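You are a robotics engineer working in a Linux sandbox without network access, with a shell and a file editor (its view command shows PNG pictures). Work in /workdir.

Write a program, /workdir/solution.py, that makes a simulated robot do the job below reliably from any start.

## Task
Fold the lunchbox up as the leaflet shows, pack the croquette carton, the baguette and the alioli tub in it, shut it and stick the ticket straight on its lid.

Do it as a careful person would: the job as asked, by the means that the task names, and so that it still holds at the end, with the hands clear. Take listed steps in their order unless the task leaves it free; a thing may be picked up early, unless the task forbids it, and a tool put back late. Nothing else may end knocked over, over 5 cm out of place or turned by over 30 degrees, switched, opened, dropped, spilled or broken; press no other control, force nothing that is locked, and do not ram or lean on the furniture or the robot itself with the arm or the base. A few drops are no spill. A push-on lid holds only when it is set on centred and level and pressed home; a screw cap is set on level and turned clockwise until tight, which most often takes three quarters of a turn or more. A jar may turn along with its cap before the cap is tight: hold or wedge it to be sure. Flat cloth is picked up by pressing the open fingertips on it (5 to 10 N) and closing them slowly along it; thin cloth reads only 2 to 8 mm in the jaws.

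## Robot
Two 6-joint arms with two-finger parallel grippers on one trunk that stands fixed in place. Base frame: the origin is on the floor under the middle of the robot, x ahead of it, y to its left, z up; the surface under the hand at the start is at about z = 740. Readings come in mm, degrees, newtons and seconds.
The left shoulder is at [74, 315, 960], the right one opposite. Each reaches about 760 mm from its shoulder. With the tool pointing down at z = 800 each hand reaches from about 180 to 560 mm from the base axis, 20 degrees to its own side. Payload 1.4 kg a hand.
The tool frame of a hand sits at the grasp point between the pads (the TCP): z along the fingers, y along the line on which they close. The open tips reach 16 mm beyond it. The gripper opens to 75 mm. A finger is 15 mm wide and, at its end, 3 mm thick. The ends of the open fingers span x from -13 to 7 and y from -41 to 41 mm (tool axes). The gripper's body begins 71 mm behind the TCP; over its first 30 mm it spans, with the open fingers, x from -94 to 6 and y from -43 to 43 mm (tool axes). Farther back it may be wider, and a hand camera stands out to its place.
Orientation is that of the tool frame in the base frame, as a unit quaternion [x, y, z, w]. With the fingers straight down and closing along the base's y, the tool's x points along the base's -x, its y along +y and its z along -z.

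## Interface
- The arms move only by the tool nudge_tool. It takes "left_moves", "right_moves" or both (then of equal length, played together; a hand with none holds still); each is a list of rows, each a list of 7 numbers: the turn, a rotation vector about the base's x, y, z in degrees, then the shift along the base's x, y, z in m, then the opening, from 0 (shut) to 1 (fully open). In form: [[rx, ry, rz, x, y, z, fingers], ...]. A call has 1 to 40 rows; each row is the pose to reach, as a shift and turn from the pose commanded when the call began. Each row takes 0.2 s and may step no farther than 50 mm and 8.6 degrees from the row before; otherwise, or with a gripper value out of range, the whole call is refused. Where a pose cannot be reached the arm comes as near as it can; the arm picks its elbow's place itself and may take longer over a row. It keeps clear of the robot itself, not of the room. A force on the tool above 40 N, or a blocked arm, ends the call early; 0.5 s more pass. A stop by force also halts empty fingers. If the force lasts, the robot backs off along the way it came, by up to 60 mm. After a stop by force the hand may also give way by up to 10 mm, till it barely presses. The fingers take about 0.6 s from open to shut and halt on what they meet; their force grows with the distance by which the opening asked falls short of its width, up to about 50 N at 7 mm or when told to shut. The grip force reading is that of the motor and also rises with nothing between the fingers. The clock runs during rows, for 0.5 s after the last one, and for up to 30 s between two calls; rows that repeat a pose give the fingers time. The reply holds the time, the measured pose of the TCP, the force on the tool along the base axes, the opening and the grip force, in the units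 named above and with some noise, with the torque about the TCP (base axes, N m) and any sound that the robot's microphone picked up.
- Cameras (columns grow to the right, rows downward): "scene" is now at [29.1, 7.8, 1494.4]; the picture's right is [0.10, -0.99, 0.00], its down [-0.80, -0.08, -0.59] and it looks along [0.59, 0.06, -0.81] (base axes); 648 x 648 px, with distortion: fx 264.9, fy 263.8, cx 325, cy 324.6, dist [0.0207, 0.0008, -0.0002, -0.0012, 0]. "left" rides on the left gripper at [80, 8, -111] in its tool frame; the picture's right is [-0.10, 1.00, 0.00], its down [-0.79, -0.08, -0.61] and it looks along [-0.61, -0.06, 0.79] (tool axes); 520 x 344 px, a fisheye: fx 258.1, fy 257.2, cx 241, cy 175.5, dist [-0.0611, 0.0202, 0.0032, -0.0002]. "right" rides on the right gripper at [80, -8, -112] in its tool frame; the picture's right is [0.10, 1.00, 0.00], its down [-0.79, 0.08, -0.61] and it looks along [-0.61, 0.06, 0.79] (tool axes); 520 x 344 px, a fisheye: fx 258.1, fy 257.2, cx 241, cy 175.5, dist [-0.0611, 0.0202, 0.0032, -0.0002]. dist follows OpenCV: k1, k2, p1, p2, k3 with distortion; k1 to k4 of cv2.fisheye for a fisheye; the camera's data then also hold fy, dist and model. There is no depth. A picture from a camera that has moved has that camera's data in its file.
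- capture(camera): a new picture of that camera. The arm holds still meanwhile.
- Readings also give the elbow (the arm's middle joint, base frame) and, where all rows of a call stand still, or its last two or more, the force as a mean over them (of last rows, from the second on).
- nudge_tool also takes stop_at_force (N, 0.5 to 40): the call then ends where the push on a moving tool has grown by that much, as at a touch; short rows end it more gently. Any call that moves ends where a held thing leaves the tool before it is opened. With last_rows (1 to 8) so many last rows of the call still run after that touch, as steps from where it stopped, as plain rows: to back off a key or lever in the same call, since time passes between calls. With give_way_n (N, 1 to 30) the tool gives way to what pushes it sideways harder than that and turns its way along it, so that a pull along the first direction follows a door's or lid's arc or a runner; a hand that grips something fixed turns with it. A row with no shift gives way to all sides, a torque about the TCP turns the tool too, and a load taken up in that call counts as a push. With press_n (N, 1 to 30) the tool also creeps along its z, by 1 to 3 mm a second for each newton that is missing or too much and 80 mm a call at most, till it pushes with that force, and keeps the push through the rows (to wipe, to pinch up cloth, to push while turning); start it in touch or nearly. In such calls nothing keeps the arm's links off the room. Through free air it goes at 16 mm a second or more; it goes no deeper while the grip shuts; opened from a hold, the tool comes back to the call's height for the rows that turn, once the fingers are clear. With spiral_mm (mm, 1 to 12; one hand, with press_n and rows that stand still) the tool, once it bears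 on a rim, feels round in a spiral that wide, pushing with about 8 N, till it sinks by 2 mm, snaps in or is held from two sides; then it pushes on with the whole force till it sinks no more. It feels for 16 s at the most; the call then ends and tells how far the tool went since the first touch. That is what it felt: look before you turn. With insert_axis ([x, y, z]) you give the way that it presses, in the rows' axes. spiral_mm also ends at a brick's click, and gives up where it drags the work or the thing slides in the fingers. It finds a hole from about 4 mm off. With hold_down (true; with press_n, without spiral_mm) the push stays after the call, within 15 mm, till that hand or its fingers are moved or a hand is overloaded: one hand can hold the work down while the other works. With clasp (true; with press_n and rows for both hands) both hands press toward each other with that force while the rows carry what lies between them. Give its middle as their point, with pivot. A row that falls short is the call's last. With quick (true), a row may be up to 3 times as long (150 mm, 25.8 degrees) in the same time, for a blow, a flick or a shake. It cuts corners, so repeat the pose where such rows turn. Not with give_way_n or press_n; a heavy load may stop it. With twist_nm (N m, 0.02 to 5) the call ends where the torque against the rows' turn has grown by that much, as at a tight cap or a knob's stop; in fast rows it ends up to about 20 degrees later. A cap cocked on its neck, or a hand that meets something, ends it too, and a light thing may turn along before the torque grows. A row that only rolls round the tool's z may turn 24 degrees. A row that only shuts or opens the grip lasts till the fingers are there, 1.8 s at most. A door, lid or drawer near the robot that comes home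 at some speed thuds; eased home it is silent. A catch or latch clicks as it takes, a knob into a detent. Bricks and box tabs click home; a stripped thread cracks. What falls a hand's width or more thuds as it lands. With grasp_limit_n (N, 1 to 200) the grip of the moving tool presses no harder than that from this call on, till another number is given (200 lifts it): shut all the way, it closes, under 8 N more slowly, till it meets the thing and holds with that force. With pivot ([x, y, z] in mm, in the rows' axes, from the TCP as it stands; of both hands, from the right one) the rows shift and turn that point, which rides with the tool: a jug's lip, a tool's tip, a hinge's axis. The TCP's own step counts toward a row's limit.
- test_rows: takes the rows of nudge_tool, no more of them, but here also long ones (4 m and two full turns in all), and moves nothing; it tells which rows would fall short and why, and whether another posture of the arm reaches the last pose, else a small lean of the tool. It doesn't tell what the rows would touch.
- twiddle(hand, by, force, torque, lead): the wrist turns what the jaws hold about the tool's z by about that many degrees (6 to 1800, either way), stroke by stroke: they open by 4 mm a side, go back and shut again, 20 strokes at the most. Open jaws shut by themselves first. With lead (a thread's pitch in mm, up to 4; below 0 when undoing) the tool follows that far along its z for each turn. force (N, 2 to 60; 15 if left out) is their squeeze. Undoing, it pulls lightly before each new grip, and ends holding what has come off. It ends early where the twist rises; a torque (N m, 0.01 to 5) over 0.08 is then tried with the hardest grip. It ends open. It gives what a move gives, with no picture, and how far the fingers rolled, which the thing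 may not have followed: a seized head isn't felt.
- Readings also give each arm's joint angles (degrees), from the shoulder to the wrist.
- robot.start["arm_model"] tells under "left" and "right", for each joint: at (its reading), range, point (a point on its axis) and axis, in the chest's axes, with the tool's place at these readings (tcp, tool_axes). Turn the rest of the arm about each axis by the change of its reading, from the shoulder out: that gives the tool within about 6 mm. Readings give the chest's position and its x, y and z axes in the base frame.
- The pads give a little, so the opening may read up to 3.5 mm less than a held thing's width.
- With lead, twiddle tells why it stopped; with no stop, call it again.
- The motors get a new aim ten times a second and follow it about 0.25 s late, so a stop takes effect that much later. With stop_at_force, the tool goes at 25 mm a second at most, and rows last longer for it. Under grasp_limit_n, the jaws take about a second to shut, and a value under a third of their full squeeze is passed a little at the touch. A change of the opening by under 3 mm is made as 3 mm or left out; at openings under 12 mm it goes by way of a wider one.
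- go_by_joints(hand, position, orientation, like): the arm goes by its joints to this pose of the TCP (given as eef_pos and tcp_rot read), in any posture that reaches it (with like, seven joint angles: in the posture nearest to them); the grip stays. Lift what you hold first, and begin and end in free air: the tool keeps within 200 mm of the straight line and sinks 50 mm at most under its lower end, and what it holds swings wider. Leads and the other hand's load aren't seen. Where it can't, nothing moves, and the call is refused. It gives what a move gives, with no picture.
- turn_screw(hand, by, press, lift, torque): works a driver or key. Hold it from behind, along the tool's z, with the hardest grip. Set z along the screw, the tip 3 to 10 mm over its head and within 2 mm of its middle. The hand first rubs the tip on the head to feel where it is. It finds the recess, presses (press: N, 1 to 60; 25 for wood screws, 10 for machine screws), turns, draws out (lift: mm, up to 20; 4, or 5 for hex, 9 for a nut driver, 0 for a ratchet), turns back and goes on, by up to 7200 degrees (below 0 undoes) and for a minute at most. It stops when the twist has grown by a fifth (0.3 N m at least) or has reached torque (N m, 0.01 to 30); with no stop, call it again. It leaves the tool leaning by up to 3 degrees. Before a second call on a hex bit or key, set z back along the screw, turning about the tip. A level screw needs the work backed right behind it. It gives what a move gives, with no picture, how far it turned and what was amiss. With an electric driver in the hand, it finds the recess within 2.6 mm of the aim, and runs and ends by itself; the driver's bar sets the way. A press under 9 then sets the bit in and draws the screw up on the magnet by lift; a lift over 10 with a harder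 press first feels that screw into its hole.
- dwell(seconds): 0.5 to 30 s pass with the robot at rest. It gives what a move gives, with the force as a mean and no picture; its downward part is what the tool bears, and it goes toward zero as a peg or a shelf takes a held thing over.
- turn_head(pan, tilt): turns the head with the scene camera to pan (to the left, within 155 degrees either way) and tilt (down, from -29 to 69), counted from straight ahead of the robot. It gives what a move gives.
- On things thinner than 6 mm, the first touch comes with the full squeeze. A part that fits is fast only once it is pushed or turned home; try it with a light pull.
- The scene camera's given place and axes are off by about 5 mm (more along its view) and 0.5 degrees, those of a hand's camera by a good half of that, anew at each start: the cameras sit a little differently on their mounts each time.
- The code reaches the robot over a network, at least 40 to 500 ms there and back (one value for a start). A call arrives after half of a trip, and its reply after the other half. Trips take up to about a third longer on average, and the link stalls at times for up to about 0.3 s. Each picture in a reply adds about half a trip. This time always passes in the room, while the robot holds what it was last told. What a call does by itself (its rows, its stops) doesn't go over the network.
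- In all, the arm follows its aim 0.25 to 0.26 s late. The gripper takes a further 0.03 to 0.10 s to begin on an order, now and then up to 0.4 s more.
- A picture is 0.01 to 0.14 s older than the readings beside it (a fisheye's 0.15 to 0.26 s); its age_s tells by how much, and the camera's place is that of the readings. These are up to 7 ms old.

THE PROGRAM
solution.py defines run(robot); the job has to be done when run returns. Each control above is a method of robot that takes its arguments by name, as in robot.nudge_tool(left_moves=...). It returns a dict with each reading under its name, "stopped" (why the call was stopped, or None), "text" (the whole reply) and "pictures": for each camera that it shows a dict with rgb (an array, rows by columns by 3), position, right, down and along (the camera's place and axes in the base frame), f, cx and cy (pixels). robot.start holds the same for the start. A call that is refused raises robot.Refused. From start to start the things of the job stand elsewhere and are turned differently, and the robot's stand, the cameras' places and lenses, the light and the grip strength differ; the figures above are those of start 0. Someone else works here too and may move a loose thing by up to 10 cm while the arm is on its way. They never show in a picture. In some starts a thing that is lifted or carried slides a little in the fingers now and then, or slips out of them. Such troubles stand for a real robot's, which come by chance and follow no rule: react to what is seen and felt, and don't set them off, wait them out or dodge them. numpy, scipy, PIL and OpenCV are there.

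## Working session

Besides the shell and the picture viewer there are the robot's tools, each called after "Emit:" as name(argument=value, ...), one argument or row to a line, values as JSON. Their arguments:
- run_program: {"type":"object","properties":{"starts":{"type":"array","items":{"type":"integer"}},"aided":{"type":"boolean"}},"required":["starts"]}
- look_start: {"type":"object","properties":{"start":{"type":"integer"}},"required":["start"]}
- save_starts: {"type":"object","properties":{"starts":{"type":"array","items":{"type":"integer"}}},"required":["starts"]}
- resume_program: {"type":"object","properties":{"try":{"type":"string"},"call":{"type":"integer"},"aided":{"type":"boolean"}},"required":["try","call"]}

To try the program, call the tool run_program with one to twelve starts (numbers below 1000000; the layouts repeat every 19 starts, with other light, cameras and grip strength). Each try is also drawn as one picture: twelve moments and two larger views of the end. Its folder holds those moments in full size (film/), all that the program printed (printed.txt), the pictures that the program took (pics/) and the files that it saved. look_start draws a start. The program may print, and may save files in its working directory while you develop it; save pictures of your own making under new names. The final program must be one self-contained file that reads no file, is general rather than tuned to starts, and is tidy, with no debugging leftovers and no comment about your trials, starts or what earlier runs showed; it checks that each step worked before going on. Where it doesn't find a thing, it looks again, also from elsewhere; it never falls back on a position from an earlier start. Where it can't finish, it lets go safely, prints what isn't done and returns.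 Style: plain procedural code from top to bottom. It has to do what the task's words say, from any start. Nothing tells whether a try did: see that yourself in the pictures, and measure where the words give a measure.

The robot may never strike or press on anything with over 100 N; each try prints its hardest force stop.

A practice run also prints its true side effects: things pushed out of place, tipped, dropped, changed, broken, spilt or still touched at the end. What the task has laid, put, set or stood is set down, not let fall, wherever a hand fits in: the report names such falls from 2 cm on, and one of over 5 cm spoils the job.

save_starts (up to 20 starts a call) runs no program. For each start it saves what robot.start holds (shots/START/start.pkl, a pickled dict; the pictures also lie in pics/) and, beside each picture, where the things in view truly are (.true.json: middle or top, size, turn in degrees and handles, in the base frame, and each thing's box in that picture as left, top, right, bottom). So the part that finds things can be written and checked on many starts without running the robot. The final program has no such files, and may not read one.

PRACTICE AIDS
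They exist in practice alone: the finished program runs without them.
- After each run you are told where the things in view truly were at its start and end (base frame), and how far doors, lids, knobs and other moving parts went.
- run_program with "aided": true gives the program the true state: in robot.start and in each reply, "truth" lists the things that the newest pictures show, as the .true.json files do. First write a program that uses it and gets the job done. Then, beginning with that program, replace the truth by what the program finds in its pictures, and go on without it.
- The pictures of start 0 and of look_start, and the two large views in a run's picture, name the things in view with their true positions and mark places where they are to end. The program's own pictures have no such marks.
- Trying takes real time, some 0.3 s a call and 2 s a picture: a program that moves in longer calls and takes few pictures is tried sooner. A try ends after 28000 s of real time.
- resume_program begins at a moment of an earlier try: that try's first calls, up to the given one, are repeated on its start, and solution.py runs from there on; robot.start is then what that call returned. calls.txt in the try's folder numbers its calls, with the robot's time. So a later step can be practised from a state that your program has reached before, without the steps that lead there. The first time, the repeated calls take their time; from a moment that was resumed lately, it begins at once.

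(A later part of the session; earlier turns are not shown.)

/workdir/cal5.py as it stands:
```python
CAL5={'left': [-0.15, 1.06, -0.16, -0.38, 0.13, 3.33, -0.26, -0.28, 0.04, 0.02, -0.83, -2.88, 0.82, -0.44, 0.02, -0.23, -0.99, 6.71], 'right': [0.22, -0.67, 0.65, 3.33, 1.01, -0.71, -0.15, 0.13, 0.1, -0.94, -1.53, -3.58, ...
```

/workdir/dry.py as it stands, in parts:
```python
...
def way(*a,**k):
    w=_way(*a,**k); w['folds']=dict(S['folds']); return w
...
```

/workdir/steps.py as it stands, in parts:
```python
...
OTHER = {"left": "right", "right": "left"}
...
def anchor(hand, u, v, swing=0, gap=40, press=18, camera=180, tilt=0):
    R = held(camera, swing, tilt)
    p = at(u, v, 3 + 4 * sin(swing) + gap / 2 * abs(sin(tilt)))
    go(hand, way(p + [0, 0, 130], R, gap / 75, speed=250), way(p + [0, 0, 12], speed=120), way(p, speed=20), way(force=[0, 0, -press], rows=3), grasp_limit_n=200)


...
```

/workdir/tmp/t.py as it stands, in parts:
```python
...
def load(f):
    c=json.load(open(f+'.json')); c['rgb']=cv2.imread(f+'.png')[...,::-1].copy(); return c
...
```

```bash
cd /workdir && cat core.py model.py
```

```text
import numpy as np
import cv2
from scipy.spatial.transform import Rotation
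from scipy.optimize import least_squares
from scipy.ndimage import map_coordinates

HANDS = ("left", "right")
JOINTS = [0, 1, 3, 4, 5, 6]
STIFFNESS = np.array([80.0, 80.0, 80.0, 10.0, 10.0, 10.0])
DEAD_BAND = np.array([0.35, 1.3, 0.95, 0.55, 0.65, 0.6])
TIP = np.array([1.0, 0.0, 16.0])
DOWN = np.diag([-1.0, 1.0, -1.0])
S = {}


def vec(*v):
    return np.array(v, float)


def unit(v):
    v = np.asarray(v, float)
    return v / np.linalg.norm(v)


def rot(v):
    return cv2.Rodrigues(np.radians(np.asarray(v, float)))[0]


def rotvec(R):
    return np.degrees(Rotation.from_matrix(R).as_rotvec())


def cross(a, b):
    return np.stack([a[..., 1] * b[..., 2] - a[..., 2] * b[..., 1], a[..., 2] * b[..., 0] - a[..., 0] * b[..., 2],
                     a[..., 0] * b[..., 1] - a[..., 1] * b[..., 0]], -1)


def frame(z, x):
    z = unit(z)
    x = unit(np.asarray(x, float) - z * np.dot(x, z))
    return np.c_[x, np.cross(z, x), z]


def setup(robot):
    start = robot.start
    S.update(robot=robot, last=start)
    chest = np.array(start["chest position"])
    for hand in HANDS:
        m = start["arm_model"][hand]
        axes = np.array(m["axis"])[JOINTS]
        S[hand] = dict(at=np.array(m["at"])[JOINTS], limits=np.array(m["range"])[JOINTS],
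                       points=np.array(m["point"])[JOINTS] + [0, 0, round(chest[2])],
                       axes=axes / np.linalg.norm(axes, axis=1)[:, None],
                       tcp=np.array(m["tcp"]) + [0, 0, round(chest[2])],
                       tool=Rotation.from_matrix(np.array(m["tool_axes"]).T).as_matrix(),
                       cal=np.zeros(18), grip=min(1.0, start[hand + "_finger_gap"] / 75))
        read_joints(hand)
        S[hand].update(aim=S[hand]["q"].copy(), goal=S[hand]["q"].copy(), force=np.zeros(6))


def chain(hand, q):
    arm = S[hand]
    R, t, points, axes = np.eye(3), np.zeros(3), np.empty((6, 3)), np.empty((6, 3))
    for i in range(6):
        points[i], axes[i] = R @ arm["points"][i] + t, R @ arm["axes"][i]
        R = R @ rot(arm["axes"][i] * (q[i] - arm["at"][i]))
        t = points[i] - R @ arm["points"][i]
    return R @ arm["tcp"] + t, R @ arm["tool"], points, axes


def true_chain(hand, q, cal=None):
    cal = S[hand]["cal"] if cal is None else cal
    p, R, points, axes = chain(hand, q + cal[:6])
    B = rot(cal[12:15])
    t = points[0] + cal[15:18] - B @ points[0]
    return B @ (p + R @ TIP) + t, B @ R, points @ B.T + t, axes @ B.T


def solve(hand, p, R, q, model=true_chain):
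    limits = S[hand]["limits"]
    q = q.copy()
    for _ in range(50):
        now, Rnow, points, axes = model(hand, q)
        e = np.r_[p - now, 150 * cv2.Rodrigues(R @ Rnow.T)[0].ravel()]
        if e @ e < 4e-4:
            break
        Jm = np.r_[cross(axes, now - points).T, 150 * axes.T]
        dq = np.degrees(np.linalg.solve(Jm.T @ Jm + 30 * np.eye(6), Jm.T @ e))
        q = np.clip(q + dq * min(1, 15 / np.abs(dq).max()), limits[:, 0] + 2, limits[:, 1] - 2)
    return q, np.linalg.norm(e)


def read_joints(hand):
    r = S["last"]
    q = np.array(r[hand + "_joint angles"])[JOINTS]
    p = np.array(r[hand + "_eef_pos"])
    _, R, _, _ = chain(hand, q)
    S[hand]["q"] = solve(hand, p, R, q, chain)[0]


def tip_pose(hand):
    return true_chain(hand, S[hand]["q"])[:2]


def goal_pose(hand):
    return true_chain(hand, S[hand]["goal"])[:2]


def take(reply):
    S["last"] = reply
    for hand in HANDS:
        read_joints(hand)
    for line in reply["text"].split("\n"):
        if not line.startswith(("time", "left_", "right_", "chest", "head", "left joints", "right joints", "stops so")):
            print("   >>", reply["time"], line)
    return reply


def send(aims, **options):
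    """aims: for each hand a list of (joint aim, opening), one for each row."""
    count = max(len(a) for a in aims.values())
    aims = {h: a + a[-1:] * (count - len(a)) for h, a in aims.items()}
    poses = {h: [chain(h, S[h]["aim"])[:2]] for h in aims}
    rows = []
    for i in range(count):
        before = {h: rows[-1][h][0] if rows else S[h]["aim"] for h in aims}
        need = 1
        for h in aims:
            (p0, R0), (p1, R1) = poses[h][-1], chain(h, aims[h][i][0])[:2]
            need = max(need, np.linalg.norm(p1 - p0) / 46, np.linalg.norm(rotvec(R1 @ R0.T)) / 8.2)
            poses[h].append((p1, R1))
        need = int(np.ceil(need))
        for k in range(1, need + 1):
            rows.append({h: (before[h] + (aims[h][i][0] - before[h]) * k / need, aims[h][i][1]) for h in aims})
    for first in range(0, len(rows), 40):
        part, moves = rows[first:first + 40], {}
        for h in aims:
            p0, R0 = chain(h, S[h]["aim"])[:2]
            moves[h + "_moves"] = []
            for row in part:
                p, R = chain(h, row[h][0])[:2]
                moves[h + "_moves"].append([*map(float, rotvec(R @ R0.T)), *map(float, (p - p0) / 1000), float(row[h][1])])
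        reply = take(S["robot"].nudge_tool(**moves, **options))
        for h in aims:
            S[h]["aim"], S[h]["grip"] = part[-1][h]
        S.setdefault("log", []).append(({h: [r[h][0] for r in part] for h in aims}, {h: S[h]["q"] for h in HANDS}, reply["time"]))
        if reply["stopped"] or "out of reach" in reply["text"]:
            for h in aims:
                S[h].update(aim=S[h]["q"].copy(), goal=S[h]["q"].copy())
            return False
    return True


def way(p=None, R=None, grip=None, force=None, speed=150.0, rows=1, lever=0.0, torque=None):
    return dict(p=p, R=R, grip=grip, force=force, speed=speed, rows=rows, lever=lever, torque=torque)


def trace(hand, ways):
    arm = S[hand]
    q, grip, force = arm["goal"], arm["grip"], arm["force"]
    p, R = goal_pose(hand)
    out = []
    for w in ways:
        p1 = p if w["p"] is None else np.asarray(w["p"], float)
        R1 = R if w["R"] is None else w["R"]
        grip1 = grip if w["grip"] is None else w["grip"]
        force1 = np.zeros(3) if w["force"] is None else np.asarray(w["force"], float)
        force1 = np.r_[force1, np.cross(w["lever"] * R1[:, 1], force1) + (0 if w["torque"] is None else 1000 * np.asarray(w["torque"], float))]
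        turn = rotvec(R1 @ R.T)
        n = int(np.ceil(max(w["rows"], np.linalg.norm(p1 - p) / (0.2 * w["speed"]), np.linalg.norm(turn) / min(6.5, 2 + 0.04 * w["speed"]))))
        for k in np.arange(1, n + 1) / n:
            q, miss = solve(hand, p + (p1 - p) * k, rot(turn * k) @ R, q)
            if miss > 3:
                S["misses"] = S.get("misses", 0) + 1
                if S["misses"] < 6:
                    print("MISS", hand, round(miss), (p + (p1 - p) * k).round(), q.round())
                if miss > 12 and not S.get("dry"):
                    raise RuntimeError("out of reach")
            out.append((q, grip1, force + (force1 - force) * k))
        p, R, grip, force = p1, R1, grip1, force1
    return out


def push_offset(hand, q, force):
    p, _, points, axes = true_chain(hand, q)
    return np.degrees((cross(axes, p - points) @ force[:3] + axes @ force[3:]) / 1000 / STIFFNESS)


def compensate(hand, steps):
    arm = S[hand]
    at, aims = arm["q"].copy(), []
    for q, grip, force in steps:
        push = push_offset(hand, q, force)
        side = np.clip((q - at) / 0.06, -1, 1)
        side = np.where(np.abs(push) > 0.5 * DEAD_BAND, np.where(np.abs(q - at) > 0.15, side, np.sign(push)), side)
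        aims.append((np.clip(q + push + side * DEAD_BAND, arm["limits"][:, 0] + 0.5, arm["limits"][:, 1] - 0.5), grip))
        at = q
    return aims


def move(left=None, right=None, **options):
    steps = {h: trace(h, w) for h, w in zip(HANDS, (left, right)) if w}
    ok = send({h: compensate(h, s) for h, s in steps.items()}, **options)
    if ok:
        for h, s in steps.items():
            S[h]["goal"], _, S[h]["force"] = s[-1]
    return ok


def settle(*hands, tolerance=1.0, tries=4):
    for _ in range(tries):
        aims = {}
        for h in hands:
            arm = S[h]
            if np.linalg.norm(tip_pose(h)[0] - goal_pose(h)[0]) > tolerance:
                e = arm["goal"] - arm["q"]
                lead = arm["aim"] - arm["q"]
                loaded = np.sign(lead) == np.sign(e)
                aim = np.where(loaded & (np.abs(lead) > 0.6 * DEAD_BAND), arm["aim"] + e, arm["goal"] + 0.8 * np.sign(e) * DEAD_BAND)
                aims[h] = [(np.where(np.abs(e) > 0.07, aim, arm["q"] + 0.5 * lead), arm["grip"])]
        if not aims:
            return
        send(aims)


def picture(camera):
    reply = S["robot"].capture(camera=camera)
    S["truth"] = reply.get("truth")
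    return reply["pictures"][camera]


TABLE = 740.0
PANELS = {}


def add_panel(name, parent, hinge, axis, outline):
    PANELS[name] = dict(parent=parent, hinge=vec(*hinge, 1.5), axis=vec(*axis, 0), outline=np.array([(u, v, 1.5) for u, v in outline]))


def mirrored(half):
    return [(u, -v) for u, v in half[::-1]]


def both_halves(half):
    return half + mirrored(half)


add_panel("base", None, (0, 0), (1, 0), both_halves([(-61.5, 103.2), (61.5, 103.2)]))
add_panel("front", "base", (-61.5, 0), (0, 1), both_halves([(-113.5, 0.01), (-116.5, 7.5), (-124.5, 11), (-124.5, 99.8), (-61.5, 99.8)]))
add_panel("back", "base", (61.5, 0), (0, -1), both_halves([(61.5, 99.8), (124.5, 99.8)]))
add_panel("lid", "back", (124.5, 0), (0, -1), both_halves([(124.5, 91.7), (244.5, 91.7)]))
add_panel("tuck", "lid", (244.5, 0), (0, -1), both_halves([(244.5, 86), (281, 86), (291, 83.3), (298.3, 76), (301, 66)]))
for side, hand in ((1, "left"), (-1, "right")):
    for name, parent, hinge, outline in (
            ("front ear", "front", 99.8, [(-123.5, 99.8), (-121.5, 134), (-108, 156.5), (-69, 156.5), (-65, 152.5), (-65, 99.8)]),
            ("back ear", "back", 99.8, [(65, 99.8), (65, 152.5), (69, 156.5), (108, 156.5), (121.5, 134), (123.5, 99.8)]),
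            ("outer", "base", 103.2, [(-63, 103.2), (-63, 166.3), (63, 166.3), (63, 103.2)]),
            ("top", hand + " outer", 166.3, [(-60, 166.3), (-60, 173.1), (60, 173.1), (60, 166.3)]),
            ("inner", hand + " top", 173.1, [(-59, 173.1), (-56.5, 234.3), (56.5, 234.3), (59, 173.1)]),
            ("wing", "lid", 91.7, [(127, 91.7), (131, 105), (141, 119), (157, 132), (179, 144.7), (220, 144.7), (238, 91.7)])):
        add_panel(hand + " " + name, parent, (0, side * hinge), (side, 0), outline if side > 0 else mirrored(outline))


def panel_frames(folds):
    frames = {"base": (np.eye(3), np.zeros(3))}
    for name, panel in PANELS.items():
        if panel["parent"]:
            R0, t0 = frames[panel["parent"]]
            R = rot(panel["axis"] * folds.get(name, 0.0))
            frames[name] = (R0 @ R, t0 + R0 @ (panel["hinge"] - R @ panel["hinge"]))
    return frames


def at(u, v, z):
    return S["box"][0] + S["box"][1] @ vec(u, v, z)


def along(*direction):
    return S["box"][1] @ vec(*direction)


def held(camera, swing=0.0, tilt=0.0):
    """The tool over the box: camera toward that azimuth, swung toward the camera, tilted toward a finger."""
    return S["box"][1] @ rot([0, 0, camera - 180]) @ rot([tilt, 0, 0]) @ rot([0, -swing, 0]) @ DOWN
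```

```bash
cd /workdir && cat steps.py dbg.py build.py dry.py tmp/d.py
```

```text
SIDE = {"left": 1, "right": -1}
OTHER = {"left": "right", "right": "left"}


def go(hand, *ways, **options):
    if not move(**{hand: list(ways)}, **options):
        show("FAILED", hand)
        angles("failed", (hand, "scene"))
        raise RuntimeError("move failed")


def sin(a):
    return np.sin(np.radians(a))


def cos(a):
    return np.cos(np.radians(a))


def gap_of(hand, expected):
    if S.get("dry"):
        S[hand]["grip"] = expected / 75
        return expected
    return S["last"][hand + "_finger_gap"] + 2


def park(hand):
    p = goal_pose(hand)[0]
    go(hand, way(vec(p[0], p[1], max(p[2], 900)), speed=200), way(vec(280, SIDE[hand] * 340, 960), rot([0, -5, 0]) @ DOWN, speed=250))


def land(hand, p, R, grip, height=110):
    go(hand, way(p + [0, 0, height], R, grip, speed=250), way(p + [0, 0, 12], speed=120))
    settle(hand)
    go(hand, way(p, speed=15))


def lift(hand, height=130, R=None):
    p = goal_pose(hand)[0]
    go(hand, way(p + [0, 0, 15], speed=50), way(vec(p[0], p[1], TABLE + height), R))


def drag(hand, x, y, yaw, u=0.0):
    """Slides the blank under two fingertips."""
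    R = held(180)
    land(hand, at(u, 0, 3), R, 1)
    go(hand, way(force=[0, 0, -10], rows=3))
    p0, R0 = tip_pose(hand)
    turn = rot([0, 0, yaw]) @ S["box"][1].T
    goal = vec(x, y, TABLE) + turn @ (p0 - S["box"][0])
    goal[2] = TABLE + 3
    shift = goal - p0
    go(hand, way(force=vec(0, 0, -10) + 5 * unit(shift)), way(goal, turn @ R, force=vec(0, 0, -10) + 5 * unit(shift), speed=50), way(force=[0, 0, -8]))
    show("dragged", hand)
    S["box"] = (vec(x, y, TABLE), rot([0, 0, yaw]))
    lift(hand)
    relocate((hand,))


def relax(hand):
    S[hand].update(goal=S[hand]["q"].copy(), force=np.zeros(6))
    send({hand: [(S[hand]["q"].copy(), S[hand]["grip"])] * 2})


def anchor(hand, u, v, swing=0, gap=40, press=18, camera=180, tilt=0):
    R = held(camera, swing, tilt)
    p = at(u, v, 3 + 4 * sin(swing) + gap / 2 * abs(sin(tilt)))
    go(hand, way(p + [0, 0, 130], R, gap / 75, speed=250), way(p + [0, 0, 12], speed=120), way(p, speed=20), way(force=[0, 0, -press], rows=3), grasp_limit_n=200)


def check(tag, hand):
    show(tag, hand)
    angles(tag, (hand,))


def lift_flap(hand, hinge, outward, R, gap, path, push):
    """The pad of the outer finger finds the flap's edge on the table and carries it along the path of (reach, height, share of the push)."""
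    out = along(*outward, 0)
    offset = -np.sign(out @ R[:, 1]) * gap / 2 * R[:, 1]

    def pad(reach, height):
        return at(*hinge, height) + reach * out + offset

    land(hand, pad(path[0][0] + 8, 0), R, gap / 75)
    go(hand, way(force=[0, 0, -3], rows=2), way(pad(path[0][0] - 2, 0), force=-push * out - [0, 0, 1.5], speed=20), way(force=-push * out - [0, 0, 1.5], rows=2))
    show("edge", hand)
    for part in (path[1:4], path[4:7], path[7:]):
        go(hand, *[way(pad(reach, height), force=-share * push * out, speed=35) for reach, height, share in part])
        check("up", hand)
    reach, height, _ = path[-1]
    go(hand, way(pad(reach + 35, height + 10), speed=80), way(pad(reach + 45, max(130, height + 60))))


def arc(length, *angles_and_shares):
    return [(length * cos(a), length * sin(a), share) for a, share in angles_and_shares]


def step_place():
    drag("right", 325, 0, 0)


def fold_ear(hand, end):
    s = SIDE[hand]
    park(hand)
    anchor(OTHER[hand], end * 85, -s * 72, 0, 35)
    path = arc(56.7, (0, 1), (8, 1), (20, 0.9), (35, 0.8), (50, 0.7), (63, 0.5), (75, 0.3)) + [(5, 42, 0.2), (-12, 36, 0.3)]
    lift_flap(hand, (end * 88, s * 99.8), (0, s), held(180, 0, -s * 6), 75, path, 6)
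    S["folds"][hand + (" back ear" if end > 0 else " front ear")] = 60
    lift(OTHER[hand])
    relocate((hand,))


def step_back_ears():
    for hand in HANDS:
        fold_ear(hand, 1)


def on_ear(end, s, angle, a, b):
    return at(end * (61.5 + a * cos(angle) - b * sin(angle)), s * 99.8, 1.5 + a * sin(angle) + b * cos(angle))


def turned(angle, pitch, grip=None, moment=0.0, press=0.0, aside=0.0, **options):
    S["folds"]["back"] = angle
    return way(on_ear(1, -1, angle, 24, 30) + along(0, -aside, 0), held(180, pitch), grip, vec(0, 0, -press), torque=along(0, -moment, 0), **options)


def grip_back_ear():
    rest = S["folds"].get("back", 0)
    pitch = max(0, rest - 37)
    w = turned(rest, pitch, 50 / 75, aside=19)
    go("right", way(w["p"] - 90 * w["R"][:, 2], w["R"], 50 / 75, speed=250), way(w["p"] - 40 * w["R"][:, 2]))
    settle("right")
    go("right", turned(rest, pitch, aside=19, speed=80), *[turned(rest, pitch, g / 75, aside=max(0, g / 2 - 5)) for g in (38, 26, 14)], turned(rest, pitch, 0, rows=4), grasp_limit_n=200)
    S["folds"]["right back ear"] = 90
    check("gripped", "right")
    return rest, rest - pitch


def free_back_ear(top, lag):
    rest = max(top - 40, 0.4 * top)
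    go("right", *[turned(a, a - lag, None, 0.01 * (a - rest), 2, speed=70) for a in np.linspace(top, rest, 7)[1:]])
    w = turned(rest, rest - lag, 40 / 75, aside=14, rows=3)
    S["folds"]["right back ear"] = 60
    go("right", w, way(w["p"] - 60 * w["R"][:, 2]), way(at(-10, -100, 150), held(180, 10)))


def step_back_wall():
    anchor("left", -15, 50)
    grip_back_ear()
    lift("left")
    park("left")
    start = S["box"][0].copy()
    ways = []
    for angle in np.linspace(0, 55, 12)[1:]:
        S["box"][0][:] = start + (vec(415, 0, TABLE) - start) * np.clip((angle - 20) / 32, 0, 1)
        ways.append(turned(angle, angle, None, 0.006 * angle, 3, speed=60))
    go("right", *ways)
    check("top", "right")
    free_back_ear(55, 0)
    relocate(("right",))


def step_forward():
    drag("right", 412, 0, 0, -20)


def step_front_ears():
    for hand in HANDS:
        fold_ear(hand, -1)


def step_front_wall():
    park("right")
    anchor("left", 42, 15, 20, 25, 20, 90, -14)
    path = arc(63, (0, 1), (8, 1), (20, 1), (35, 0.9), (50, 0.8), (63, 0.7), (75, 0.6)) + [(9, 50, 0.6), (0, 46, 0.8)]
    lift_flap("right", (-61.5, -20), (-1, 0), held(270, 15, -10), 36, path, 10)
    S["folds"]["front"] = 46
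    lift("left")
    relocate(("right",))


def side_point(outer, inner, length):
    return 63.1 * cos(outer) + 6.8 * cos(outer + inner / 2) + length * cos(outer + inner), 63.1 * sin(outer) + 6.8 * sin(outer + inner / 2) + length * sin(outer + inner)


def step_side_walls():
    for hand in HANDS:
        s = SIDE[hand]
        park(hand)
        anchor(OTHER[hand], -10, -s * 72, 8, 30, tilt=s * 8)
        path = [(*side_point(a, b, length), share) for a, b, length, share in ((0, 0, 61.2, 1), (3, 4, 61.2, 1), (9, 10, 61.2, 0.9), (18, 20, 61.2, 0.8), (28, 30, 61.2, 0.6), (37, 40, 61.2, 0.4), (45, 45, 35, 0.3), (65, 55, 35, 0.4), (88, 62, 35, 0.4))]
        lift_flap(hand, (-10, s * 103.2), (0, s), held(180, 8, -s * 6), 75, path, 6)
        S["folds"].update({hand + " outer": 46, hand + " top": 17, hand + " inner": 17})
        lift(OTHER[hand], 170)
        relocate((hand,))


STEPS = [step_place, step_back_ears, step_back_wall, step_forward, step_front_ears, step_front_wall, step_side_walls]


import pickle, base64
np.set_printoptions(precision=1, suppress=True, linewidth=200)
A=np.array
SHORT={'right front ear':'right front ear','left front ear':'left front ear','right back ear':'right back ear','left back ear':'left back ear','front wall':'front','back wall':'back','right outer wall':'right outer','left outer wall':'left outer','right wall top':'right top','left wall top':'left top','right inner wall':'right inner','left inner wall':'left inner','lid':'lid','tuck flap':'tuck','right lid wing':'right wing','left lid wing':'left wing'}
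PIV={'lunchbox front wall':(-61.5,0),'lunchbox back wall':(61.5,0),'lunchbox left outer wall':(0,103.2),'lunchbox right outer wall':(0,-103.2)}
def tb(p): return (p-S['box'][0])@S['box'][1]
def show(tag,*hands):
    for h in hands or HANDS:
        p,R=tip_pose(h); g,Rg=goal_pose(h)
        print(tag,'t=%.0f'%S['last']['time'],h[0],'tip',tb(p),'err',(p-g)@S['box'][1],'rot %.1f'%np.linalg.norm(rotvec(R@Rg.T)),'F',(A(S['last'][h+'_contact_force'])@S['box'][1]).round(),'M',(100*A(S['last'][h+'_moment'])@S['box'][1]).round(),'gap',S['last'][h+'_finger_gap'])
def truth_box(T):
    if 'lunchbox' not in T: return None
    b=T['lunchbox']; c=A(b['centre'][:2]); yaw=b['yaw']+90
    yaw=(yaw+90)%180-90
    P=[(0,0)]+[PIV[n] for n in PIV if n in T]; Q=[c]+[T[n]['pivot'][:2] for n in PIV if n in T]
    P=A(P,float);Q=A(Q,float)
    f=lambda x:np.r_[(P@rot([0,0,x[2]])[:2,:2].T+x[:2]-Q).ravel(),(x[2]-yaw)*1.0]
    return least_squares(f,np.r_[c,yaw]).x
def angles(tag,cams=('scene',)):
    a={};T={}
    for c in cams:
        picture(c); T.update({t['name']:t for t in S['truth'] or []})
    for t in T.values():
        if 'now' in t: a[SHORT[t['name'][9:]]]=round(t['now'])
    x=truth_box(T); S['T']=T
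    print('  ##',tag,'#%d'%S['calls'],x if x is not None else '','tilt %d'%T['lunchbox']['tilt'] if x is not None and T['lunchbox']['tilt'] else '',' '.join(f"{''.join(w[0] for w in k.split()).upper() if ' ' in k else k}={v}" for k,v in sorted(a.items()) if v!=0))
    return a
def relocate(cams=('scene',)):
    a=angles('at',cams); x=truth_box(S['T'])
    if x is not None: S['box']=(vec(x[0],x[1],740),rot([0,0,x[2]]))
    S['folds'].update(a)
class Counting:
    def __init__(s,r): s.r=r; s.start=r.start; s.Refused=r.Refused
    def __getattr__(s,n):
        f=getattr(s.r,n)
        def g(**k):
            S['calls']+=1
            return f(**k)
        return g
def run(robot):
    S['calls']=0
    if STATE:
        S.update(pickle.loads(base64.b64decode(STATE))); S.update(robot=Counting(robot),last=robot.start)
    else:
        setup(Counting(robot)); S['folds']={}
        for h in HANDS: S[h]['cal']=A(CAL5[h]); S[h]['cal'][17]+=1
    for i in range(FIRST,min(LAST+1,len(STEPS))):
        print('=====',i,STEPS[i].__name__,'call',S['calls'])
        relocate()
        STEPS[i]()
        pickle.dump({k:v for k,v in S.items() if k not in('robot','last','log','truth','T')},open('ckpt_%d.pkl'%(i+1),'wb'))
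    relocate()
import sys,glob,base64,pickle
# build.py FIRST LAST [RUN]
first,last=int(sys.argv[1]),int(sys.argv[2]); state=''
if first:
    f=glob.glob('runs/%03d_*/ckpt_%d.pkl'%(int(sys.argv[3]),first))[0]; b=open(f,'rb').read(); state=base64.b64encode(b).decode()
    print('resume',f.split('/')[1],'call',pickle.loads(b)['calls'])
s=''.join(open(f).read() for f in ('core.py','model.py','steps.py','cal5.py','dbg.py'))
open('solution.py','w').write(s+f'\nFIRST,LAST,STATE={first},{last},"{state}"\n')
# offline check of reach and clearances: exec after core.py+model.py+steps
import pickle,types
A=np.array; np.set_printoptions(precision=1,suppress=True,linewidth=200)
def hand_points(gap,hand):
    P=[];L=[]
    for sg in (1,-1):
        for k in np.linspace(0,1,16):
            z=16-74*k; x0=-3-77*k; th=3+21*k
            for x in np.linspace(x0,6,2+int(8*k)):
                for y in (0,th): P.append((x,sg*(gap/2+y),z)); L.append('tip' if k<0.15 else 'finger')
    w=max(45,gap/2+25)
    for z in (-58,-85):
        for x in np.linspace(-94,6,11):
            for y in np.linspace(-w,w,11):
                if z==-58 and abs(y)<gap/2: P.append((x,y,-70))
                else: P.append((x,y,z))
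                L.append('rail')
    for z in np.arange(-85,-230,-15):
        for a in np.radians(np.arange(0,360,30)): P.append((-44+32*np.cos(a),32*np.sin(a),z)); L.append('wrist')
    cy=8 if hand=='left' else -8
    for x in np.arange(-10,75,8): P.append((x,cy,-120)); L.append('stalk')
    for d in np.r_[np.eye(3),-np.eye(3),A([[a,b,c] for a in(1,-1) for b in(1,-1) for c in (1,-1)])/1.73]: P.append(A([88,cy,-118])+17*d); L.append('cam')
    return A(P)-TIP,A(L)
def slab_dist(P,poly):
    a=poly[:,:2]; b=np.roll(a,-1,0); X=P[:,None,:2]-a; E=b-a
    t=np.clip((X*E).sum(2)/(E*E).sum(1),0,1); d=np.linalg.norm(X-t[...,None]*E,axis=2).min(1)
    c=((a[:,1]>P[:,None,1])!=(b[:,1]>P[:,None,1]))&(X[...,0]<E[:,0]*X[...,1]/np.where(E[:,1]==0,1e-9,E[:,1]))
    d=np.where(c.sum(1)%2==1,0,d)
    return np.hypot(d,np.maximum(abs(P[:,2]-1.5)-1.5,0))
REPORT={}; QR={}
def note(key,d,info):
    if d<REPORT.get(key,(1e9,))[0]: REPORT[key]=(d,info)
def world_points(h,q,grip):
    p,R,pts,_=true_chain(h,q); P,L=hand_points(grip*75,h); W=P@R.T+p
    return W,L,pts
def check_row(state,folds,moving,forces={}):
    C={h:world_points(h,*state[h]) for h in HANDS}; F=panel_frames(folds)
    for h in moving:
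        W,L,pts=C[h]; Bx=(W-S['box'][0])@S['box'][1]; tip=(true_chain(h,state[h][0])[0]-S['box'][0])@S['box'][1]
        q=state[h][0]; lo,hi=QR.get(h,(q,q)); QR[h]=(np.minimum(lo,q),np.maximum(hi,q))
        pc,Rc,_,_=chain(h,q+push_offset(h,q,forces.get(h,np.zeros(6)))); Wc=(hand_points(state[h][1]*75,h)[0]+TIP)@Rc.T+pc
        d=np.hypot(np.maximum(Wc[:,0]-160,0),np.maximum(np.maximum(780-Wc[:,2],Wc[:,2]-865),0)); i=d.argmin(); note((h,'PLATE'),d[i]-20,(L[i],tip.round()))
        m=L!='tip'; i=np.where(m)[0][W[m,2].argmin()]; note((h,'table'),W[i,2]-740+5,(L[i],tip.round()))
    for h in HANDS:
        W,L,pts=C[h]; Bx=(W-S['box'][0])@S['box'][1]; tip=(true_chain(h,state[h][0])[0]-S['box'][0])@S['box'][1]; m=L!='tip'
        for n,P in PANELS.items():
            R,t=F[n]; d=slab_dist((Bx[m]-t)@R,P['outline']); i=d.argmin(); note((h,n),d[i],(L[m][i],tip.round()))
    from scipy.spatial import cKDTree
    tips=np.concatenate([((true_chain(h,state[h][0])[0]-S['box'][0])@S['box'][1]).round() for h in HANDS])
    def more(h):
        W,L,pts=C[h]; return W
    d,i=cKDTree(C['left'][0]).query(C['right'][0]); j=d.argmin(); note(('both','HANDS'),d[j]-25,(C['right'][1][j],C['left'][1][i[j]],tips))
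    a=np.linspace(C['left'][2][2],C['left'][2][3],6); b=np.linspace(C['right'][2][2],C['right'][2][3],6)
    a=np.r_[a,C['left'][2][4:]]; b=np.r_[b,C['right'][2][4:]]
    note(('both','ARMS'),np.linalg.norm(a[:,None]-b,axis=2).min()-100,(tips,))
_way=way
def way(*a,**k):
    w=_way(*a,**k); w['folds']=dict(S['folds']); return w
def move(left=None,right=None,**opt):
    rows={}
    for h,ws in zip(HANDS,(left,right)):
        if not ws: continue
        rows[h]=[]; prev=dict(S['shown'])
        for w in ws:
            st=trace(h,[w])
            for k,s in enumerate(st):
                f={n:prev.get(n,0)+(w['folds'].get(n,0)-prev.get(n,0))*(k+1)/len(st) for n in w['folds']}
                rows[h].append((s[0],s[1],f,s[2]))
            S[h].update(goal=st[-1][0],q=st[-1][0],grip=st[-1][1],force=st[-1][2]); prev=w['folds']
    n=max(len(r) for r in rows.values()); S['t']+=0.2*n+0.9
    for i in range(n):
        st={h:(rows[h][min(i,len(rows[h])-1)][:2] if h in rows else (S[h]['q'],S[h]['grip'])) for h in HANDS}
        f=max(rows.values(),key=len)[i][2]
        check_row(st,f,rows,{h:r[min(i,len(r)-1)][3] for h,r in rows.items()})
    S['shown']=f
    for h in HANDS: S['last'][h+'_finger_gap']=max(S[h]['grip']*75,S.get('drygap',0))
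    return True
def settle(*a,**k): S['t']+=1.5
def report(tag,lim=8):
    print('==',tag,'t=%.0f'%S['t'],' '.join(f"{h[0]}:{QR[h][0].round().astype(int)}..{QR[h][1].round().astype(int)}" for h in QR))
    for k,(d,i) in REPORT.items():
        if d<lim: print('    ',k[0],k[1],'%.0f'%d,*i)
    REPORT.clear(); QR.clear(); S['misses']=0
def angles(*a,**k): return {}
def show(*a,**k): pass
def relocate(*a,**k): pass
def dry_setup(x,y,yaw,start=5):
    setup(types.SimpleNamespace(start=pickle.load(open(f'shots/{start}/start.pkl','rb'))))
    S.update(box=(vec(x,y,740),rot([0,0,yaw])),folds={},shown={},t=0,dry=True)
    S['robot']=types.SimpleNamespace(dwell=lambda **k:None)
import sys
for f in ('core.py','model.py','steps.py','dry.py'): exec(open(f).read())
dry_setup(*[float(a) for a in sys.argv[1:4]])
first=int(sys.argv[4]) if len(sys.argv)>4 else 0
for i,f in enumerate(STEPS[:int(sys.argv[5])+1 if len(sys.argv)>5 else 99]):
    if i<first:
        _c=check_row; check_row=lambda *a:None; f(); check_row=_c
    else: f(); report(f.__name__)
```

```bash
cd /workdir && python3 - <<'E'
s=open('steps.py').read()
s=s.replace("anchor(OTHER[hand], end * 85, -s * 72, 0, 35)","anchor(OTHER[hand], end * 85, -s * 72, 0, 20, tilt=s * 12)")
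s=s.replace("anchor(OTHER[hand], -10, -s * 72, 8, 30, tilt=s * 8)","anchor(OTHER[hand], -10, -s * 66, 8, 20, tilt=s * 12)")
s=s.replace('anchor("left", 42, 15, 20, 25, 20, 90, -14)','anchor("left", 42, 30, 20, 20, 20, 90, -8)')
s=s.replace("way(p + [0, 0, 130], R, gap / 75, speed=250)","way(p + [0, 0, 100], R, gap / 75, speed=250)")
open('steps.py','w').write(s)
E
python3 tmp/d.py 337 2 -2 1 6; python3 build.py 1 3 24
```

```text
== step_back_ears t=61 l:[-9 -6 73 38 79 -9]..[ 30  50 110  73  90  30] r:[-9 -6 71 38 79 -9]..[ 38  50 110  71  89  38]
== step_back_wall t=86 l:[-9 -6 84 37 83 -9]..[ 40  41 111  71  91  40] r:[ 25  28  75 -32  90  22]..[ 35  48 131  66 118  31]
     right right back ear 0 finger [  85. -100.   31.]
== step_forward t=97 r:[33 36 50 54 90 32]..[39 60 75 78 94 39]
== step_front_ears t=145 l:[ -9  -6 100  26  80  -9]..[ 37  36 116  71  89  37] r:[-9 -6 73 26 80 -9]..[ 37  40 116  71  89  37]
== step_front_wall t=175 r:[ -9  -8  96  10  85 -46]..[ 53  32 122  71  90  31] l:[ 31  24  48  51  69 -57]..[31 60 98 75 79 26]
     both HANDS 3 rail rail [ 42.  30.   6. -44. -20.  49.]
== step_side_walls t=235 l:[ -9  -6  38  24  69 -57]..[ 34  55 111  83  90  35] r:[ -9  -6  82  24  83 -36]..[ 49  42 111  71  90  35]
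     both HANDS 7 rail tip [-10.  35.  90. -10. -66.   6.]
resume 024_start5 call 10
```

Emit:
resume_program(
  try="024_start5",
  call=10,
  aided=true,
)

```text
start 5: the program ran to its end; ended at 101 s after 64 calls; force stops 0; side effects: none; picture: runs/032_start5/film.png
truly, at the start (base frame, mm): lunchbox middle [352.0, 15.0, 741.0], turned -94.0 degrees; croquette carton middle [649.0, 225.0, 756.0], turned -86.0 degrees; lunchbox inside top [356.0, 14.0, 743.0], turned -94.0 degrees; baguette middle [661.0, 354.0, 755.0], turned 151.0 degrees; alioli tub middle [465.0, 390.0, 762.0], turned 42.0 degrees; ticket middle [598.0, -298.0, 815.0], turned -98.0 degrees; lunchbox left inner wall middle [365.0, 218.0, 741.0], turned to 0.0 degrees (shut 90.0, open 0.0); lunchbox right front ear middle [252.0, -107.0, 741.0], turned to -0.0 degrees (shut 90.0, open 0.0); lunchbox left wall top middle [363.0, 184.0, 741.0], turned to 0.0 degrees (shut 90.0, open 0.0); lunchbox left outer wall middle [361.0, 149.0, 741.0], turned to 0.0 degrees (shut 90.0, open 0.0); lunchbox front wall middle [260.0, 21.0, 741.0], turned to 0.0 degrees (shut 90.0, open 0.0); lunchbox right outer wall middle [343.0, -120.0, 741.0], turned to 0.0 degrees (shut 90.0, open 0.0); lunchbox right wall top middle [341.0, -155.0, 741.0], turned to 0.0 degrees (shut 90.0, open 0.0); lunchbox left back ear middle [452.0, 136.0, 741.0], turned to 0.0 degrees (shut 90.0, open 0.0); lunchbox left front ear middle [269.0, 148.0, 741.0], turned to -0.0 degrees (shut 90.0, open 0.0); lunchbox right inner wall middle [339.0, -189.0, 741.0], turned to 0.0 degrees (shut 90.0, open 0.0)
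truly, at the end (base frame, mm): lunchbox middle [414.0, -1.0, 741.0], turned -92.0 degrees; croquette carton middle [649.0, 225.0, 756.0], turned -86.0 degrees; lunchbox inside top [418.0, -1.0, 743.0], turned -92.0 degrees; baguette middle [661.0, 354.0, 755.0], turned 151.0 degrees; alioli tub middle [465.0, 390.0, 762.0], turned 42.0 degrees; ticket middle [598.0, -298.0, 815.0], turned -98.0 degrees; lunchbox front wall middle [321.0, 2.0, 742.0], turned to 0.2 degrees (shut 90.0, open 0.0); lunchbox back wall middle [505.0, -4.0, 752.0], turned to 19.3 degrees (shut 90.0, open 0.0); lunchbox right back ear middle [492.0, -115.0, 775.0], turned to 65.6 degrees (shut 90.0, open 0.0); lunchbox left back ear middle [499.0, 109.0, 774.0], turned to 62.1 degrees (shut 90.0, open 0.0); lunchbox right outer wall middle [410.0, -136.0, 742.0], turned to 0.0 degrees (shut 90.0, open 0.0); lunchbox right front ear middle [318.0, -126.0, 742.0], turned to 0.0 degrees (shut 90.0, open 0.0); lunchbox left outer wall middle [418.0, 134.0, 742.0], turned to 0.0 degrees (shut 90.0, open 0.0); lunchbox left front ear middle [326.0, 129.0, 742.0], turned to 0.0 degrees (shut 90.0, open 0.0); lunchbox right wall top middle [409.0, -171.0, 742.0], turned to 0.0 degrees (shut 90.0, open 0.0); lunchbox lid middle [591.0, -7.0, 782.0], turned to -0.3 degrees (shut 90.0, open 0.0)
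truly, parts that move: lunchbox left inner wall turns from 90 (shut) to 0 (open) degrees: 0 at the start, 0 to 0 on the way, -0 at the end; lunchbox right front ear turns from 90 (shut) to 0 (open) degrees: -0 at the start, -0 to -0 on the way, 0 at the end; lunchbox left wall top turns from 90 (shut) to 0 (open) degrees: 0 at the start, 0 to 0 on the way, 0 at the end; lunchbox left outer wall turns from 90 (shut) to 0 (open) degrees: 0 at the start, 0 to 0 on the way, 0 at the end; lunchbox front wall turns from 90 (shut) to 0 (open) degrees: 0 at the start, 0 to 0.2 on the way, 0.2 at the end; lunchbox right outer wall turns from 90 (shut) to 0 (open) degrees: 0 at the start, 0 to 0 on the way, 0 at the end; lunchbox right wall top turns from 90 (shut) to 0 (open) degrees: 0 at the start, 0 to 0 on the way, 0 at the end; lunchbox left back ear turns from 90 (shut) to 0 (open) degrees: 0 at the start, 0 to 124.7 on the way, 62.1 at the end
===== 1 step_back_ears call 10
  ## at #11 [337.2   2.4  -2.2]  
edge t=27 l tip [ 85.5 115.5   6.3] err [-2.5 -1.7  2.3] rot 0.8 F [2. 6. 2.] M [20.  3. -3.] gap 75.0
up t=29 l tip [ 86.5 107.7  36.9] err [-1.5 -1.3  0.5] rot 0.9 F [-0.  5.  0.] M [19. -5.  2.] gap 75.0
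  ## up #22 [337.1   2.3  -2.2]  LBE=32
up t=31 l tip [85.6 74.  61.8] err [-2.4 -3.2  3.1] rot 0.9 F [-5.  2.  2.] M [11. -7. -2.] gap 75.0
  ## up #24 [337.1   2.3  -2.2]  LBE=76
up t=33 l tip [86.7 32.  56.1] err [ -1.3 -18.5  16.1] rot 3.7 F [-3.  1.  4.] M [16.  4. -1.] gap 74.7
  ## up #26 [337.1   2.3  -2.2]  LBE=125
  ## at #29 [337.1   2.3  -2.2]  LBE=62
edge t=53 r tip [  86.  -115.4    7.6] err [-2.   1.8  3.7] rot 0.9 F [-2. -8.  2.] M [-22.   8.   1.] gap 75.0
up t=55 r tip [  86.1 -108.1   37.5] err [-1.9  0.9  1.1] rot 0.9 F [-1. -5. -1.] M [-18.  -5.   1.] gap 75.0
  ## up #40 [337.1   2.3  -2.2]  LBE=62 RBE=31
up t=57 r tip [ 85.4 -73.8  63. ] err [-2.6  3.4  4.4] rot 1.0 F [-4. -4.  2.] M [-12.   2.   5.] gap 74.7
  ## up #42 [337.1   2.3  -2.2]  LBE=62 RBE=76
up t=59 r tip [ 87.  -32.8  45.9] err [-1.  17.8  6. ] rot 3.4 F [-2. -2.  0.] M [-0.  2.  3.] gap 74.7
  ## up #44 [337.1   2.3  -2.2]  LBE=62 RBE=132
  ## at #47 [337.1   2.3  -2.2]  LBE=62 RBE=66
===== 2 step_back_wall call 47
  ## at #48 [337.1   2.3  -2.2]  LBE=62 RBE=66
gripped t=73 r tip [ 82.5 -98.6  33.7] err [-3.   1.2  2.2] rot 0.5 F [-6. -3.  2.] M [  3. -27.  -1.] gap 2.1
  ## gripped #55 [337.2   2.4  -2.2]  LBE=62 RBE=89
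top t=83 r tip [ 47.3 -97.4  37.6] err [-3.3  2.4 -0.8] rot 0.8 F [-1.  0.  7.] M [-5. 37.  5.] gap 2.1
  ## top #59 [411.6   2.8  -2. ]  back=53 LBE=62 RBE=90
  ## at #62 [420.6   2.3  -2.4]  back=20 LBE=62 RBE=66
===== 3 step_forward call 62
  ## at #63 [420.6   2.3  -2.4]  back=20 LBE=62 RBE=66
dragged t=98 r tip [-32.2  -7.3   2.5] err [-0.9 -1.8 -0.5] rot 1.1 F [ 2.  3. 13.] M [-35.  11. -14.] gap 74.7
  ## at #73 [413.8  -1.2  -1.7]  back=19 LBE=62 RBE=66
  ## at #74 [413.8  -1.2  -1.7]  back=19 LBE=62 RBE=66
```

```bash
cd /workdir && python3 build.py 4 6 32
```

```text
resume 032_start5 call 73
```

Emit:
resume_program(
  try="032_start5",
  call=73,
  aided=true,
)

```text
start 5: the program crashed; ended at 162 s after 42 calls; force stops 0; side effects: menu box is still touched; picture: runs/033_start5/film.png
truly, at the start (base frame, mm): lunchbox middle [352.0, 15.0, 741.0], turned -94.0 degrees; croquette carton middle [649.0, 225.0, 756.0], turned -86.0 degrees; lunchbox inside top [356.0, 14.0, 743.0], turned -94.0 degrees; baguette middle [661.0, 354.0, 755.0], turned 151.0 degrees; alioli tub middle [465.0, 390.0, 762.0], turned 42.0 degrees; ticket middle [598.0, -298.0, 815.0], turned -98.0 degrees; lunchbox left inner wall middle [365.0, 218.0, 741.0], turned to 0.0 degrees (shut 90.0, open 0.0); lunchbox right front ear middle [252.0, -107.0, 741.0], turned to -0.0 degrees (shut 90.0, open 0.0); lunchbox left wall top middle [363.0, 184.0, 741.0], turned to 0.0 degrees (shut 90.0, open 0.0); lunchbox left outer wall middle [361.0, 149.0, 741.0], turned to 0.0 degrees (shut 90.0, open 0.0); lunchbox front wall middle [260.0, 21.0, 741.0], turned to 0.0 degrees (shut 90.0, open 0.0); lunchbox right outer wall middle [343.0, -120.0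, 741.0], turned to 0.0 degrees (shut 90.0, open 0.0); lunchbox right wall top middle [341.0, -155.0, 741.0], turned to 0.0 degrees (shut 90.0, open 0.0); lunchbox left back ear middle [452.0, 136.0, 741.0], turned to 0.0 degrees (shut 90.0, open 0.0); lunchbox left front ear middle [269.0, 148.0, 741.0], turned to -0.0 degrees (shut 90.0, open 0.0); lunchbox right inner wall middle [339.0, -189.0, 741.0], turned to 0.0 degrees (shut 90.0, open 0.0)
truly, at the end (base frame, mm): lunchbox middle [414.0, -1.0, 742.0], turned -92.0 degrees; croquette carton middle [649.0, 225.0, 756.0], turned -86.0 degrees; lunchbox inside top [418.0, -1.0, 743.0], turned -92.0 degrees; baguette middle [661.0, 354.0, 755.0], turned 151.0 degrees; alioli tub middle [465.0, 390.0, 762.0], turned 42.0 degrees; ticket middle [598.0, -298.0, 815.0], turned -98.0 degrees; lunchbox back wall middle [505.0, -4.0, 751.0], turned to 18.3 degrees (shut 90.0, open 0.0); lunchbox left back ear middle [500.0, 109.0, 774.0], turned to 62.1 degrees (shut 90.0, open 0.0); lunchbox left outer wall middle [418.0, 134.0, 742.0], turned to 0.0 degrees (shut 90.0, open 0.0); lunchbox right front ear middle [319.0, -110.0, 766.0], turned to 64.8 degrees (shut 90.0, open 0.0); lunchbox left wall top middle [419.0, 168.0, 742.0], turned to -0.0 degrees (shut 90.0, open 0.0); lunchbox front wall middle [321.0, 2.0, 742.0], turned to 0.0 degrees (shut 90.0, open 0.0); lunchbox lid middle [592.0, -7.0, 780.0], turned to -0.5 degrees (shut 90.0, open 0.0); lunchbox left front ear middle [326.0, 113.0, 766.0], turned to 64.3 degrees (shut 90.0, open 0.0); lunchbox right back ear middle [493.0, -115.0, 775.0], turned to 65.6 degrees (shut 90.0, open 0.0); lunchbox left lid wing middle [597.0, 109.0, 780.0], turned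 to 0.0 degrees (shut 90.0, open 0.0)
truly, parts that move: lunchbox left inner wall turns from 90 (shut) to 0 (open) degrees: 0 at the start, 0 to 0 on the way, -0 at the end; lunchbox right front ear turns from 90 (shut) to 0 (open) degrees: -0 at the start, -0 to 129.5 on the way, 64.8 at the end; lunchbox left wall top turns from 90 (shut) to 0 (open) degrees: 0 at the start, 0 to 0 on the way, -0 at the end; lunchbox left outer wall turns from 90 (shut) to 0 (open) degrees: 0 at the start, 0 to 0 on the way, 0 at the end; lunchbox front wall turns from 90 (shut) to 0 (open) degrees: 0 at the start, 0 to 0.2 on the way, 0 at the end; lunchbox right outer wall turns from 90 (shut) to 0 (open) degrees: 0 at the start, 0 to 0 on the way, 0 at the end; lunchbox right wall top turns from 90 (shut) to 0 (open) degrees: 0 at the start, 0 to 0 on the way, -0 at the end; lunchbox left back ear turns from 90 (shut) to 0 (open) degrees: 0 at the start, 0 to 124.7 on the way, 62.1 at the end
 [413.9  -1.2  -1.8]  LFE=32 RBE=66
up t=120 l tip [-91.6  74.8  62. ] err [-3.6 -2.3  3.3] rot 1.0 F [-3.  2.  2.] M [13. -7. -3.] gap 75.0
  ## up #87 [413.9  -1.2  -1.8]  LFE=75 RBE=66
up t=121 l tip [-88.6  32.3  48.8] err [ -0.6 -18.2   8.9] rot 3.5 F [-0.  1.  2.] M [5. 8. 0.] gap 75.0
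  ## up #89 [413.9  -1.2  -1.8]  LBE=62 LFE=129 RBE=66
  ## at #92 [413.9  -1.2  -1.8]  LFE=64 RBE=66
edge t=141 r tip [ -91.2 -116.3    6.7] err [-3.2  0.9  2.8] rot 0.8 F [-3. -7.  1.] M [-19.   1.   5.] gap 75.0
up t=143 r tip [ -91.2 -108.8   36.8] err [-3.2  0.1  0.4] rot 0.9 F [-1. -5. -1.] M [-16.  -7.  -5.] gap 75.0
  ## up #102 [413.9  -1.2  -1.8]  LBE=62 LFE=64 RFE=31
up t=145 r tip [-91.9 -75.2  61.9] err [-3.9  2.   3.2] rot 1.2 F [-4. -4.  3.] M [-15.  -3.   1.] gap 75.0
  ## up #104 [413.9  -1.2  -1.8]  LBE=62 LFE=64 RFE=75
up t=147 r tip [-89.5 -35.   43.6] err [-1.5 15.5  3.7] rot 3.1 F [-1. -2.  1.] M [-1.  7.  5.] gap 74.7
  ## up #106 [413.9  -1.2  -1.8]  LBE=62 LFE=64 RBE=66 RFE=130
  ## at #109 [413.9  -1.2  -1.8]  LBE=62 LFE=64 RBE=66 RFE=65
===== 5 step_front_wall call 109
  ## at #110 [413.9  -1.2  -1.8]  LBE=62 LFE=64 RBE=66 RFE=65
   >> 162.1 right hand out of reach, approached as far as the arm can: row 14 (row 14: the arm would meet the other arm; short by 17.0 mm and 4.0 degrees)
FAILED t=162 r tip [-117.4  -37.6  115.9] err [0. 0. 0.] rot 0.0 F [-1. -3. -1.] M [-7.  2. -4.] gap 35.7
  ## failed #115 [413.7  -1.   -1.9]  back=18 LBE=62 LFE=64 RBE=66 RFE=65
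Traceback (most recent call last):
  File "solution.py", line 537, in run
    STEPS[i]()
    ~~~~~~~~^^
  File "solution.py", line 462, in step_front_wall
    lift_flap("right", (-61.5, -20), (-1, 0), held(270, 15, -10), 36, path, 10)
    ~~~~~~~~~^^^^^^^^^^^^^^^^^^^^^^^^^^^^^^^^^^^^^^^^^^^^^^^^^^^^^^^^^^^^^^^^^^
  File "solution.py", line 370, in lift_flap
    land(hand, pad(path[0][0] + 8, 0), R, gap / 75)
    ~~~~^^^^^^^^^^^^^^^^^^^^^^^^^^^^^^^^^^^^^^^^^^^
  File "solution.py", line 319, in land
    go(hand, way(p + [0, 0, height], R, grip, speed=250), way(p + [0, 0, 12], speed=120))
    ~~^^^^^^^^^^^^^^^^^^^^^^^^^^^^^^^^^^^^^^^^^^^^^^^^^^^^^^^^^^^^^^^^^^^^^^^^^^^^^^^^^^^
  File "solution.py", line 295, in go
    raise RuntimeError("move failed")
RuntimeError: move failed
```

```bash
cd /workdir && python3 - <<'E'
import pickle,numpy as np
np.set_printoptions(precision=1,suppress=True,linewidth=200)
L=pickle.load(open('runs/031_start5/lim.pkl','rb'))
print(type(L),len(L)); print(L[0])
st=pickle.load(open('shots/5/start.pkl','rb'))
print(st['arm_model']['left'])
E
cat runs/031_start5/printed.txt | head -60; ls runs/031_start5; ls tmp
```

```text
<class 'list'> 14
('vert75', array([30. , 50.3, 75.9, 55.5, 90. , 30. ]), array([30. , 48.8, 76.3, 56. , 89.8, 29.5]), 1, array([31.1, 50.2, 72.7, 57.1, 90. , 31.1]), 1)
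{'at': [13.07, 19.18, 0.0, 87.92, 72.67, 89.69, 12.64], 'range': [[-148.0, 173.0], [-88.0, 118.0], [0.0, 0.0], [2.0, 175.0], [-88.0, 88.0], [2.0, 178.0], [-118.0, 118.0]], 'point': [[60.0, 300.0, -40.9], [79.5, 295.5, 0.0], [79.5, 295.5, 0.0], [163.9, 275.8, 249.4], [409.2, 218.9, 234.7], [448.0, 209.9, 160.8], [409.6, 218.6, 125.4]], 'axis': [[0.0, 0.0, -1.0], [0.2262, 0.9741, 0.0], [0.0, 0.0, 0.0], [0.2262, 0.9741, 0.0], [0.2262, 0.9741, 0.0], [0.9741, -0.2262, 0.004], [-0.0027, 0.0061, 1.0]], 'slides': [False, False, False, False, False, False, False], 'tcp': [366.0, 218.1, -5.8], 'tool_axes': [[-1.0, 0.0075, -0.0027], [0.0075, 1.0, -0.0061], [0.0027, -0.0061, -1.0]]}
right hand would fall short: row 13, 14, 15, 16, 17, 18, 19, 20, 21, 22, 23, 24, 25, 26, 27, 28, 29, 30, 31, 32, 33, 34, 35 (row 13: the arm would meet the other arm; short by 6.0 mm and 0.0 degrees; no clear posture reaches the last pose from here)
vert75 1 [  0. -62.   0.] 
vert75 0 [  0. -62.   0.] 
vert0 1 [  0. -62.   0.] 
vert0 0 [  0. -62.   0.] 
vert+55 1 [  0. -34.  55.] 
vert+55 0 [  0. -34.  55.] 
tilt10 1 [ 0. 14. 55.] 
tilt10 0 [ 0. 14. 55.] 
back 1 None every row is in reach
back 0 None every row is in reach
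front 1 [-85.   6.  55.] 
front 0 [-85.   6.  55.] 
catch 1 [ 25. -32.  25.] 
catch 0 [ 25. -32.  25.] 
roll 1 None every row is in reach
roll 0 None every row is in reach
fwall 1 [-24. -20.  45.] 
fwall 0 [-24. -20.  45.] 
fwall2 1 None every row is in reach
fwall2 0 None every row is in reach
calls.txt
film
film.png
lim.pkl
pics
printed.txt
solution.py
a.png
all0.png
all1.png
b.png
calfit.pkl
d.py
fit0.py
k.py
lay.py
m.py
r.py
sheet.py
steps_old1.py
steps_old2.py
t.py
```

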